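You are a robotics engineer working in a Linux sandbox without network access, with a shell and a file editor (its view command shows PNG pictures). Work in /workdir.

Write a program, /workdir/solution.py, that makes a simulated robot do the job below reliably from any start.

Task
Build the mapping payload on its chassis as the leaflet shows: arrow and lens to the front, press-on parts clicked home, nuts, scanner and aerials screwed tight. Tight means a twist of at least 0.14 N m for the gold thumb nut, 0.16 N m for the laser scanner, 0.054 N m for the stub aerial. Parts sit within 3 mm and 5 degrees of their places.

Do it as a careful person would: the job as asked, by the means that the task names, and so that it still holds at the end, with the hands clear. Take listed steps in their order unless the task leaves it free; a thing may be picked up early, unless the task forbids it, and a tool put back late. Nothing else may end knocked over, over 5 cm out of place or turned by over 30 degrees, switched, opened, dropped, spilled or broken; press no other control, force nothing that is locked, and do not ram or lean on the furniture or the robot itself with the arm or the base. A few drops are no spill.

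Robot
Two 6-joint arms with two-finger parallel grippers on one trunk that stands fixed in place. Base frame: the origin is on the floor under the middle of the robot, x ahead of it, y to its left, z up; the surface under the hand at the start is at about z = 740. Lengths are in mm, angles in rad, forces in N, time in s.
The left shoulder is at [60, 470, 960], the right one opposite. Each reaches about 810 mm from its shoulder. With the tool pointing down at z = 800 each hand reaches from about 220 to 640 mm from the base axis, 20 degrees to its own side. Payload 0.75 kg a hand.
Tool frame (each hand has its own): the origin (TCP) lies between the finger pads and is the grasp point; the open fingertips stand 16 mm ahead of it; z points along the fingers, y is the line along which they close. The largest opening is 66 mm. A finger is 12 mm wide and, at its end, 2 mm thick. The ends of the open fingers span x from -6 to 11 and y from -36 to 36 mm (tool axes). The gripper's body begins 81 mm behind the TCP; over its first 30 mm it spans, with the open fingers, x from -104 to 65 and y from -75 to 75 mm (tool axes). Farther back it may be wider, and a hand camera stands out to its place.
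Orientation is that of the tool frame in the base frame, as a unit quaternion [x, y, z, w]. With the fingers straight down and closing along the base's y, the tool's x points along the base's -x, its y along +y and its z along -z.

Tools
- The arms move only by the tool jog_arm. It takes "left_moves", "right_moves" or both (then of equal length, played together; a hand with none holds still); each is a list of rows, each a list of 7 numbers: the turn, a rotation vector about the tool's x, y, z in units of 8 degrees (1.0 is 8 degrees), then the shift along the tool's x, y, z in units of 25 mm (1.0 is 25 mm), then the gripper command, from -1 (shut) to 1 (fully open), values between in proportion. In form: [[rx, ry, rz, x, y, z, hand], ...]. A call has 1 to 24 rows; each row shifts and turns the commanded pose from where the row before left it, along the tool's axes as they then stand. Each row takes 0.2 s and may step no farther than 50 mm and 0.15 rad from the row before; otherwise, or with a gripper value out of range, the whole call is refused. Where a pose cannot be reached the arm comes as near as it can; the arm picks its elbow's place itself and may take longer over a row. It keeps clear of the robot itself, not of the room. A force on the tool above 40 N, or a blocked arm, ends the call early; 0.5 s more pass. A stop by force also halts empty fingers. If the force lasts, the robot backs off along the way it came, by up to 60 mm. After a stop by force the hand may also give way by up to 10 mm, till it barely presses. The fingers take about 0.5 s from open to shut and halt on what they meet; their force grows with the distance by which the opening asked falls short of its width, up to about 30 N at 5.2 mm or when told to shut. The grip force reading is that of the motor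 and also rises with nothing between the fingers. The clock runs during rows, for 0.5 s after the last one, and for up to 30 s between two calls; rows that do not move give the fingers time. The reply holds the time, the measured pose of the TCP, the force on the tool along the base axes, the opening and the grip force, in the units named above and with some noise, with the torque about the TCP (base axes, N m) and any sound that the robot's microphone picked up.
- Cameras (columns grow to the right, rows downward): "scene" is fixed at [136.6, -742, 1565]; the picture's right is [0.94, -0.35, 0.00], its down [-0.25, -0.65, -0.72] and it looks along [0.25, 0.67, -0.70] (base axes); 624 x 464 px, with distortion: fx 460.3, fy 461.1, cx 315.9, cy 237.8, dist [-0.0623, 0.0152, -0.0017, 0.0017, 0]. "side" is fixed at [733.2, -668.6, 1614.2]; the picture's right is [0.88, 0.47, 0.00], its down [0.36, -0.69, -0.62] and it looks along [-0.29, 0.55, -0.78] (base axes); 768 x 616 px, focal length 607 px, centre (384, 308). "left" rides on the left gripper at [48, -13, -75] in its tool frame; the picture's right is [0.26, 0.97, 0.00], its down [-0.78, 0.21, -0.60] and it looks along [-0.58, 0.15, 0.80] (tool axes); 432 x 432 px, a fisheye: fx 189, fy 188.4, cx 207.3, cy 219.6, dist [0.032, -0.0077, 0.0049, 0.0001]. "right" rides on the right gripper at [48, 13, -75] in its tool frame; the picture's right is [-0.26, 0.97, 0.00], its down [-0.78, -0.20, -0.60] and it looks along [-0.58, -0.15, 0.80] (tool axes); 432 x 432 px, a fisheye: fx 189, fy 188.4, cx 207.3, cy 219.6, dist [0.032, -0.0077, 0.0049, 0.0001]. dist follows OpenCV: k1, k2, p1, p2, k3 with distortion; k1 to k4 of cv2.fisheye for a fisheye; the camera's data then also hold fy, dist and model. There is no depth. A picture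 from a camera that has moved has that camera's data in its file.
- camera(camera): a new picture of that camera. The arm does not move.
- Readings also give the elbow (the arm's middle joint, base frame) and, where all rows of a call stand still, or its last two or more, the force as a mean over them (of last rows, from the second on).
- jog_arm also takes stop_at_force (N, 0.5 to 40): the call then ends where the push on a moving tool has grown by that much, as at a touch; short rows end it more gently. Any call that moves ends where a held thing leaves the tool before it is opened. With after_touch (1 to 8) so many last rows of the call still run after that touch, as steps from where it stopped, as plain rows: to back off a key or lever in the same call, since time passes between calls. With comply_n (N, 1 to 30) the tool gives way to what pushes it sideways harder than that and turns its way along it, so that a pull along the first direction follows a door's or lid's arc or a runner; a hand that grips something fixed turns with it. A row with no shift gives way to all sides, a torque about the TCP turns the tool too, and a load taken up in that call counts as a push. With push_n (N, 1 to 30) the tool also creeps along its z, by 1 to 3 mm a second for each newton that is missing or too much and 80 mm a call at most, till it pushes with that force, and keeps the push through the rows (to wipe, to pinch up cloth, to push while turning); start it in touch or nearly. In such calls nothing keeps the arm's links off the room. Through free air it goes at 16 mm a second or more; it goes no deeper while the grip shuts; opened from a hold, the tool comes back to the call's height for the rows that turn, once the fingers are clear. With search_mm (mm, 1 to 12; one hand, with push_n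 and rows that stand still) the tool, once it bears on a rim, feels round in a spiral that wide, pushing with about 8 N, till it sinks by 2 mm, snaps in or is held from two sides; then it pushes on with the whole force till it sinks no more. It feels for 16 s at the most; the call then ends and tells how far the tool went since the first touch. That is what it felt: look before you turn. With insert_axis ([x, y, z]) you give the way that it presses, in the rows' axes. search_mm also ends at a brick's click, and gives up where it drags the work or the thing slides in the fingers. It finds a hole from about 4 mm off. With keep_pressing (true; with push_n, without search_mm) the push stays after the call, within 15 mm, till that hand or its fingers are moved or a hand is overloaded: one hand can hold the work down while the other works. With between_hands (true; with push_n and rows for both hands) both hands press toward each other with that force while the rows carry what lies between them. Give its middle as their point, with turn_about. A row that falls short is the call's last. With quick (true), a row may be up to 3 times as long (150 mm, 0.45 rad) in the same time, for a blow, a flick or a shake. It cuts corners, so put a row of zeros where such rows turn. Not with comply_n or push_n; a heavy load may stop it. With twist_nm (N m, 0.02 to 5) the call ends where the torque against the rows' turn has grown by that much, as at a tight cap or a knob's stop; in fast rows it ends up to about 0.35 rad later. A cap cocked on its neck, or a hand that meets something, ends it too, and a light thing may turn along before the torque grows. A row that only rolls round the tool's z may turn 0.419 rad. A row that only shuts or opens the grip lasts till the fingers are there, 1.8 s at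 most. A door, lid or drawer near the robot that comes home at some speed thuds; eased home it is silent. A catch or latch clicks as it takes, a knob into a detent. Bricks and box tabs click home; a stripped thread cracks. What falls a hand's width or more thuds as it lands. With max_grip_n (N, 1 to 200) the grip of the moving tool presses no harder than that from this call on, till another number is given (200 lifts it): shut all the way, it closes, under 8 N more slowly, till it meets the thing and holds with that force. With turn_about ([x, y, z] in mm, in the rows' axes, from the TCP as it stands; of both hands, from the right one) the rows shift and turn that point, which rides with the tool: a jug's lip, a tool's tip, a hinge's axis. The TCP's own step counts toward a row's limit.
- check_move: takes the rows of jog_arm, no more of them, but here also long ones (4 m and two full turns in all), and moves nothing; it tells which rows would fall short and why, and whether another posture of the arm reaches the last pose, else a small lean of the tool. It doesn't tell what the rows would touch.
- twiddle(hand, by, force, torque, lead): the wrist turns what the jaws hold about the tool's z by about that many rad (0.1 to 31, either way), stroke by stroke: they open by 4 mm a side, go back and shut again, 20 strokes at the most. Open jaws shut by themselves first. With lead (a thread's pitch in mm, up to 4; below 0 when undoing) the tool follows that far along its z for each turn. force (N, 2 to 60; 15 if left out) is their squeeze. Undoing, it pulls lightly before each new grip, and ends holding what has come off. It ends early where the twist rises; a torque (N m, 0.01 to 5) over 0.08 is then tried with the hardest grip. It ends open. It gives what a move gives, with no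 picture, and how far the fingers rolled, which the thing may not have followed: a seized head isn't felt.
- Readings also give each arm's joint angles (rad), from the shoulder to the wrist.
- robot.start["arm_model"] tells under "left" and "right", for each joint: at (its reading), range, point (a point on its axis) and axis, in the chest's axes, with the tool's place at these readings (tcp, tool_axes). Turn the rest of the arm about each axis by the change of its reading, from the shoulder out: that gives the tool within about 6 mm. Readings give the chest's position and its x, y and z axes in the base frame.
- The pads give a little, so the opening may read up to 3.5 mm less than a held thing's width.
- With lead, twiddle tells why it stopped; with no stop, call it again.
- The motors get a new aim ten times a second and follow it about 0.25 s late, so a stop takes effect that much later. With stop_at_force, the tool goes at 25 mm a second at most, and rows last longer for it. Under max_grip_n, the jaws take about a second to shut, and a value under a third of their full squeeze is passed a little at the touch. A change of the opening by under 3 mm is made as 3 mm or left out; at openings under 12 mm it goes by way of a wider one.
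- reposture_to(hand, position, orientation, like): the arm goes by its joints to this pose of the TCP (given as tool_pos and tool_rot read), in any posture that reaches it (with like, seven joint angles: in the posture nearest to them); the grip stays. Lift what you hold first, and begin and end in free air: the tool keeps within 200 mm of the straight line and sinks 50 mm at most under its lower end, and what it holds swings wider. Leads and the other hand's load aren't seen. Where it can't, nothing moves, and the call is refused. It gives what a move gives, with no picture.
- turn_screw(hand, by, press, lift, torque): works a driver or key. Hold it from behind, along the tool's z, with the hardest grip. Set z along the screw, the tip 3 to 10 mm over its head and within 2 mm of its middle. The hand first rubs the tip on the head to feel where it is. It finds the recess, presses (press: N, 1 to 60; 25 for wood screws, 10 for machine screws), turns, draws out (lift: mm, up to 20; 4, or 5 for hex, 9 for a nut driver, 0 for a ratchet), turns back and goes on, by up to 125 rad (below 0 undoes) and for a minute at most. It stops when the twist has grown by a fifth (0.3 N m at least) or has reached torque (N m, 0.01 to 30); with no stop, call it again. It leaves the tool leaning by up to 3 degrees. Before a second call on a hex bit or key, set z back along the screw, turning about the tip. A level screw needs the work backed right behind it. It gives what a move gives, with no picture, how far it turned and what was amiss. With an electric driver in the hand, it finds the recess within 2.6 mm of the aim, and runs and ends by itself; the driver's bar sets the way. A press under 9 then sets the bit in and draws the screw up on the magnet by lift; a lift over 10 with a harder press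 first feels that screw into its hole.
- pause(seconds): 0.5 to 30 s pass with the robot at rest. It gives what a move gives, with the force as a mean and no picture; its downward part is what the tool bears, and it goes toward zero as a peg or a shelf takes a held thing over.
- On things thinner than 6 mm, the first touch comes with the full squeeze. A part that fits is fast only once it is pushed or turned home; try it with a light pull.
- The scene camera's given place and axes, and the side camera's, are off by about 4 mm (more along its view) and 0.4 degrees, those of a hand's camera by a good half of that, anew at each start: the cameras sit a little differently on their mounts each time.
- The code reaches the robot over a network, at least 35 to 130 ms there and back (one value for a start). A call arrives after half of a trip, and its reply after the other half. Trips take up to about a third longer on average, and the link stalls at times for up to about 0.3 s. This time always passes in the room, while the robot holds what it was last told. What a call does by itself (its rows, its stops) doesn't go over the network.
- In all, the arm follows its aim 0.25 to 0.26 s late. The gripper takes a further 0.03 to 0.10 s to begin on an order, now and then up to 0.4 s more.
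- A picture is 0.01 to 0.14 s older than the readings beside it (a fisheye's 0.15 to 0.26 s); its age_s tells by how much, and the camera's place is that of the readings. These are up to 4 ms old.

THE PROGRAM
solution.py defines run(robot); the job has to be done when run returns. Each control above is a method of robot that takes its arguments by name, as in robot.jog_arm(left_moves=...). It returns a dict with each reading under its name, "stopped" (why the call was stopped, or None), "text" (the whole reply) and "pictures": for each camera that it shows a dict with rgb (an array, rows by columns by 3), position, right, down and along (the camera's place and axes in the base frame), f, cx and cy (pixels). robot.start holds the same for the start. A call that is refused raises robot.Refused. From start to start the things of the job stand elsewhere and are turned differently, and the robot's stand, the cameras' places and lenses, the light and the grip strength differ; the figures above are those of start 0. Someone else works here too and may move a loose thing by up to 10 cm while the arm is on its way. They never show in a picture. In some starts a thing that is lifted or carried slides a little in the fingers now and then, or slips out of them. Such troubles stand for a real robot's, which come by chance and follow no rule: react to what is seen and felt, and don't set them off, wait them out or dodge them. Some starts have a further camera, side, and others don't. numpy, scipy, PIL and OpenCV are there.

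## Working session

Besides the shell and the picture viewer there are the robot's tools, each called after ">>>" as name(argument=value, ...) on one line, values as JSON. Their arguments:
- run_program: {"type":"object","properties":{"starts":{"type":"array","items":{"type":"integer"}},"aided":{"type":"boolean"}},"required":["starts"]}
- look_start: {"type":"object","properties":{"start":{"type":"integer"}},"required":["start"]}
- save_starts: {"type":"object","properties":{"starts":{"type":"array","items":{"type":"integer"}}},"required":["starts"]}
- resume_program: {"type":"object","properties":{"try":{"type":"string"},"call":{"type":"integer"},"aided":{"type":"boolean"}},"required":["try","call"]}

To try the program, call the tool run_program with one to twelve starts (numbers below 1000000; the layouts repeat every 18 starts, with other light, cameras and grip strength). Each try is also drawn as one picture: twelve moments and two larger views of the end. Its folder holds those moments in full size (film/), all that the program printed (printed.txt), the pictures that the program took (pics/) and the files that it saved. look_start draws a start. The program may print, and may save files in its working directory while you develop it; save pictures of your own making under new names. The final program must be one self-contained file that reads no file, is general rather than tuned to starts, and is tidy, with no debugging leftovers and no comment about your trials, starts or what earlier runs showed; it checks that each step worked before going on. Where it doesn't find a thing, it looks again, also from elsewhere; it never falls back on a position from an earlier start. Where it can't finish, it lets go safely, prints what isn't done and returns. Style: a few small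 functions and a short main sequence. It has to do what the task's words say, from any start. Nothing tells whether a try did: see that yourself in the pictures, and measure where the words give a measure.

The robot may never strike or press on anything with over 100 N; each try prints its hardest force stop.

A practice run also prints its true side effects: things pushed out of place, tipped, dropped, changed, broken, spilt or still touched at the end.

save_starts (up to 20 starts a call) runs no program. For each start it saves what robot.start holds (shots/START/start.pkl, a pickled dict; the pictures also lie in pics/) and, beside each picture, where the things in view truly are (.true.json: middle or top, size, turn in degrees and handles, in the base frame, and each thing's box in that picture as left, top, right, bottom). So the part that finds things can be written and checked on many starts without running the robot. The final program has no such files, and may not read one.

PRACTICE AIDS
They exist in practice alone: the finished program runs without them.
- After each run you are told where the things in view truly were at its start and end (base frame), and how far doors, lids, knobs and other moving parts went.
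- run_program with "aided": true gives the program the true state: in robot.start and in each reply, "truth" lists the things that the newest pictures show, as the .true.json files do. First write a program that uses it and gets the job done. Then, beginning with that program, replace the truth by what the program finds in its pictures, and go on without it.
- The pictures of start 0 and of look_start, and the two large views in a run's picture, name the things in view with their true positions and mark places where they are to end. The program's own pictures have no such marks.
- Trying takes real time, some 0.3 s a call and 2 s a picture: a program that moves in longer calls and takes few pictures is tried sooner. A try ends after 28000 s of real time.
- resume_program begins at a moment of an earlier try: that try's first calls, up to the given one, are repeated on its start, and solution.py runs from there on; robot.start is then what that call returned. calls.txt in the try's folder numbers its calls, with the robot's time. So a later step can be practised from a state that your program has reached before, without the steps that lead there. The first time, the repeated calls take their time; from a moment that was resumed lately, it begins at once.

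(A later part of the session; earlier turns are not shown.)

View /workdir/v/e2.png

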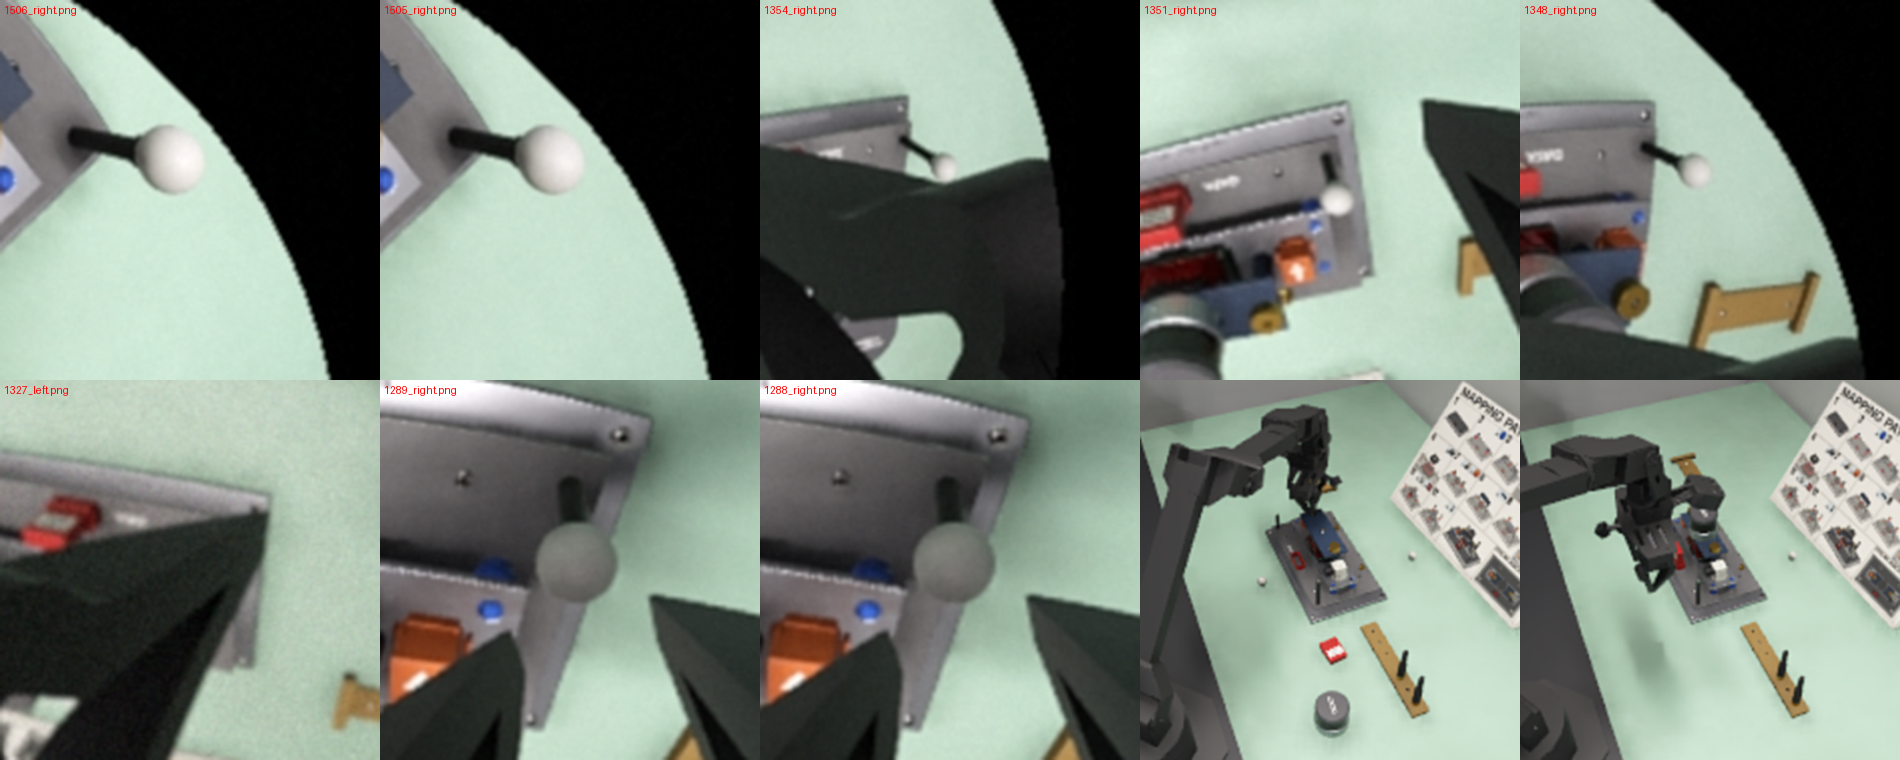

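```bash
cd /workdir && cmp solution.py runs/053_start435/solution.py && echo "identical to the tested file"; head -22 solution.py; grep -n -i "open(\|pickle\|truth\|imwrite\|np.load\|\.save\|note(\|# dev\|trial\|start [0-9]\|earlier run\|time.sleep" solution.py; grep -n "print(" solution.py
```

```text
identical to the tested file
"""Builds the mapping payload on its chassis.

The hand cameras find every part by fitting its shape to the pictures, and the same fits teach the arms their own errors.
Each part is then taken by a grip that suits its seat (by way of the table if need be), felt into its opening, pressed
till it clicks or screwed till it is tight, and looked at. After a setback the part is found anew and tried again.
"""

import collections
import contextlib
import functools
import itertools

import cv2
import numpy as np
from scipy.spatial import ConvexHull, cKDTree
from scipy.spatial.transform import Rotation

cv2.setNumThreads(1)

# ----------------------------------------------------------------------------
# Rigid motions: poses are 4 x 4 matrices in mm, small motions are (shift, turn)
# ----------------------------------------------------------------------------
2425:        print(f"Setback: {setback}.")
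2460:        print(f"Stopped: {setback}.")
2465:    print("Not built in: " + ", ".join(step.kind for step in left) + "." if left else "The payload is built.")
```

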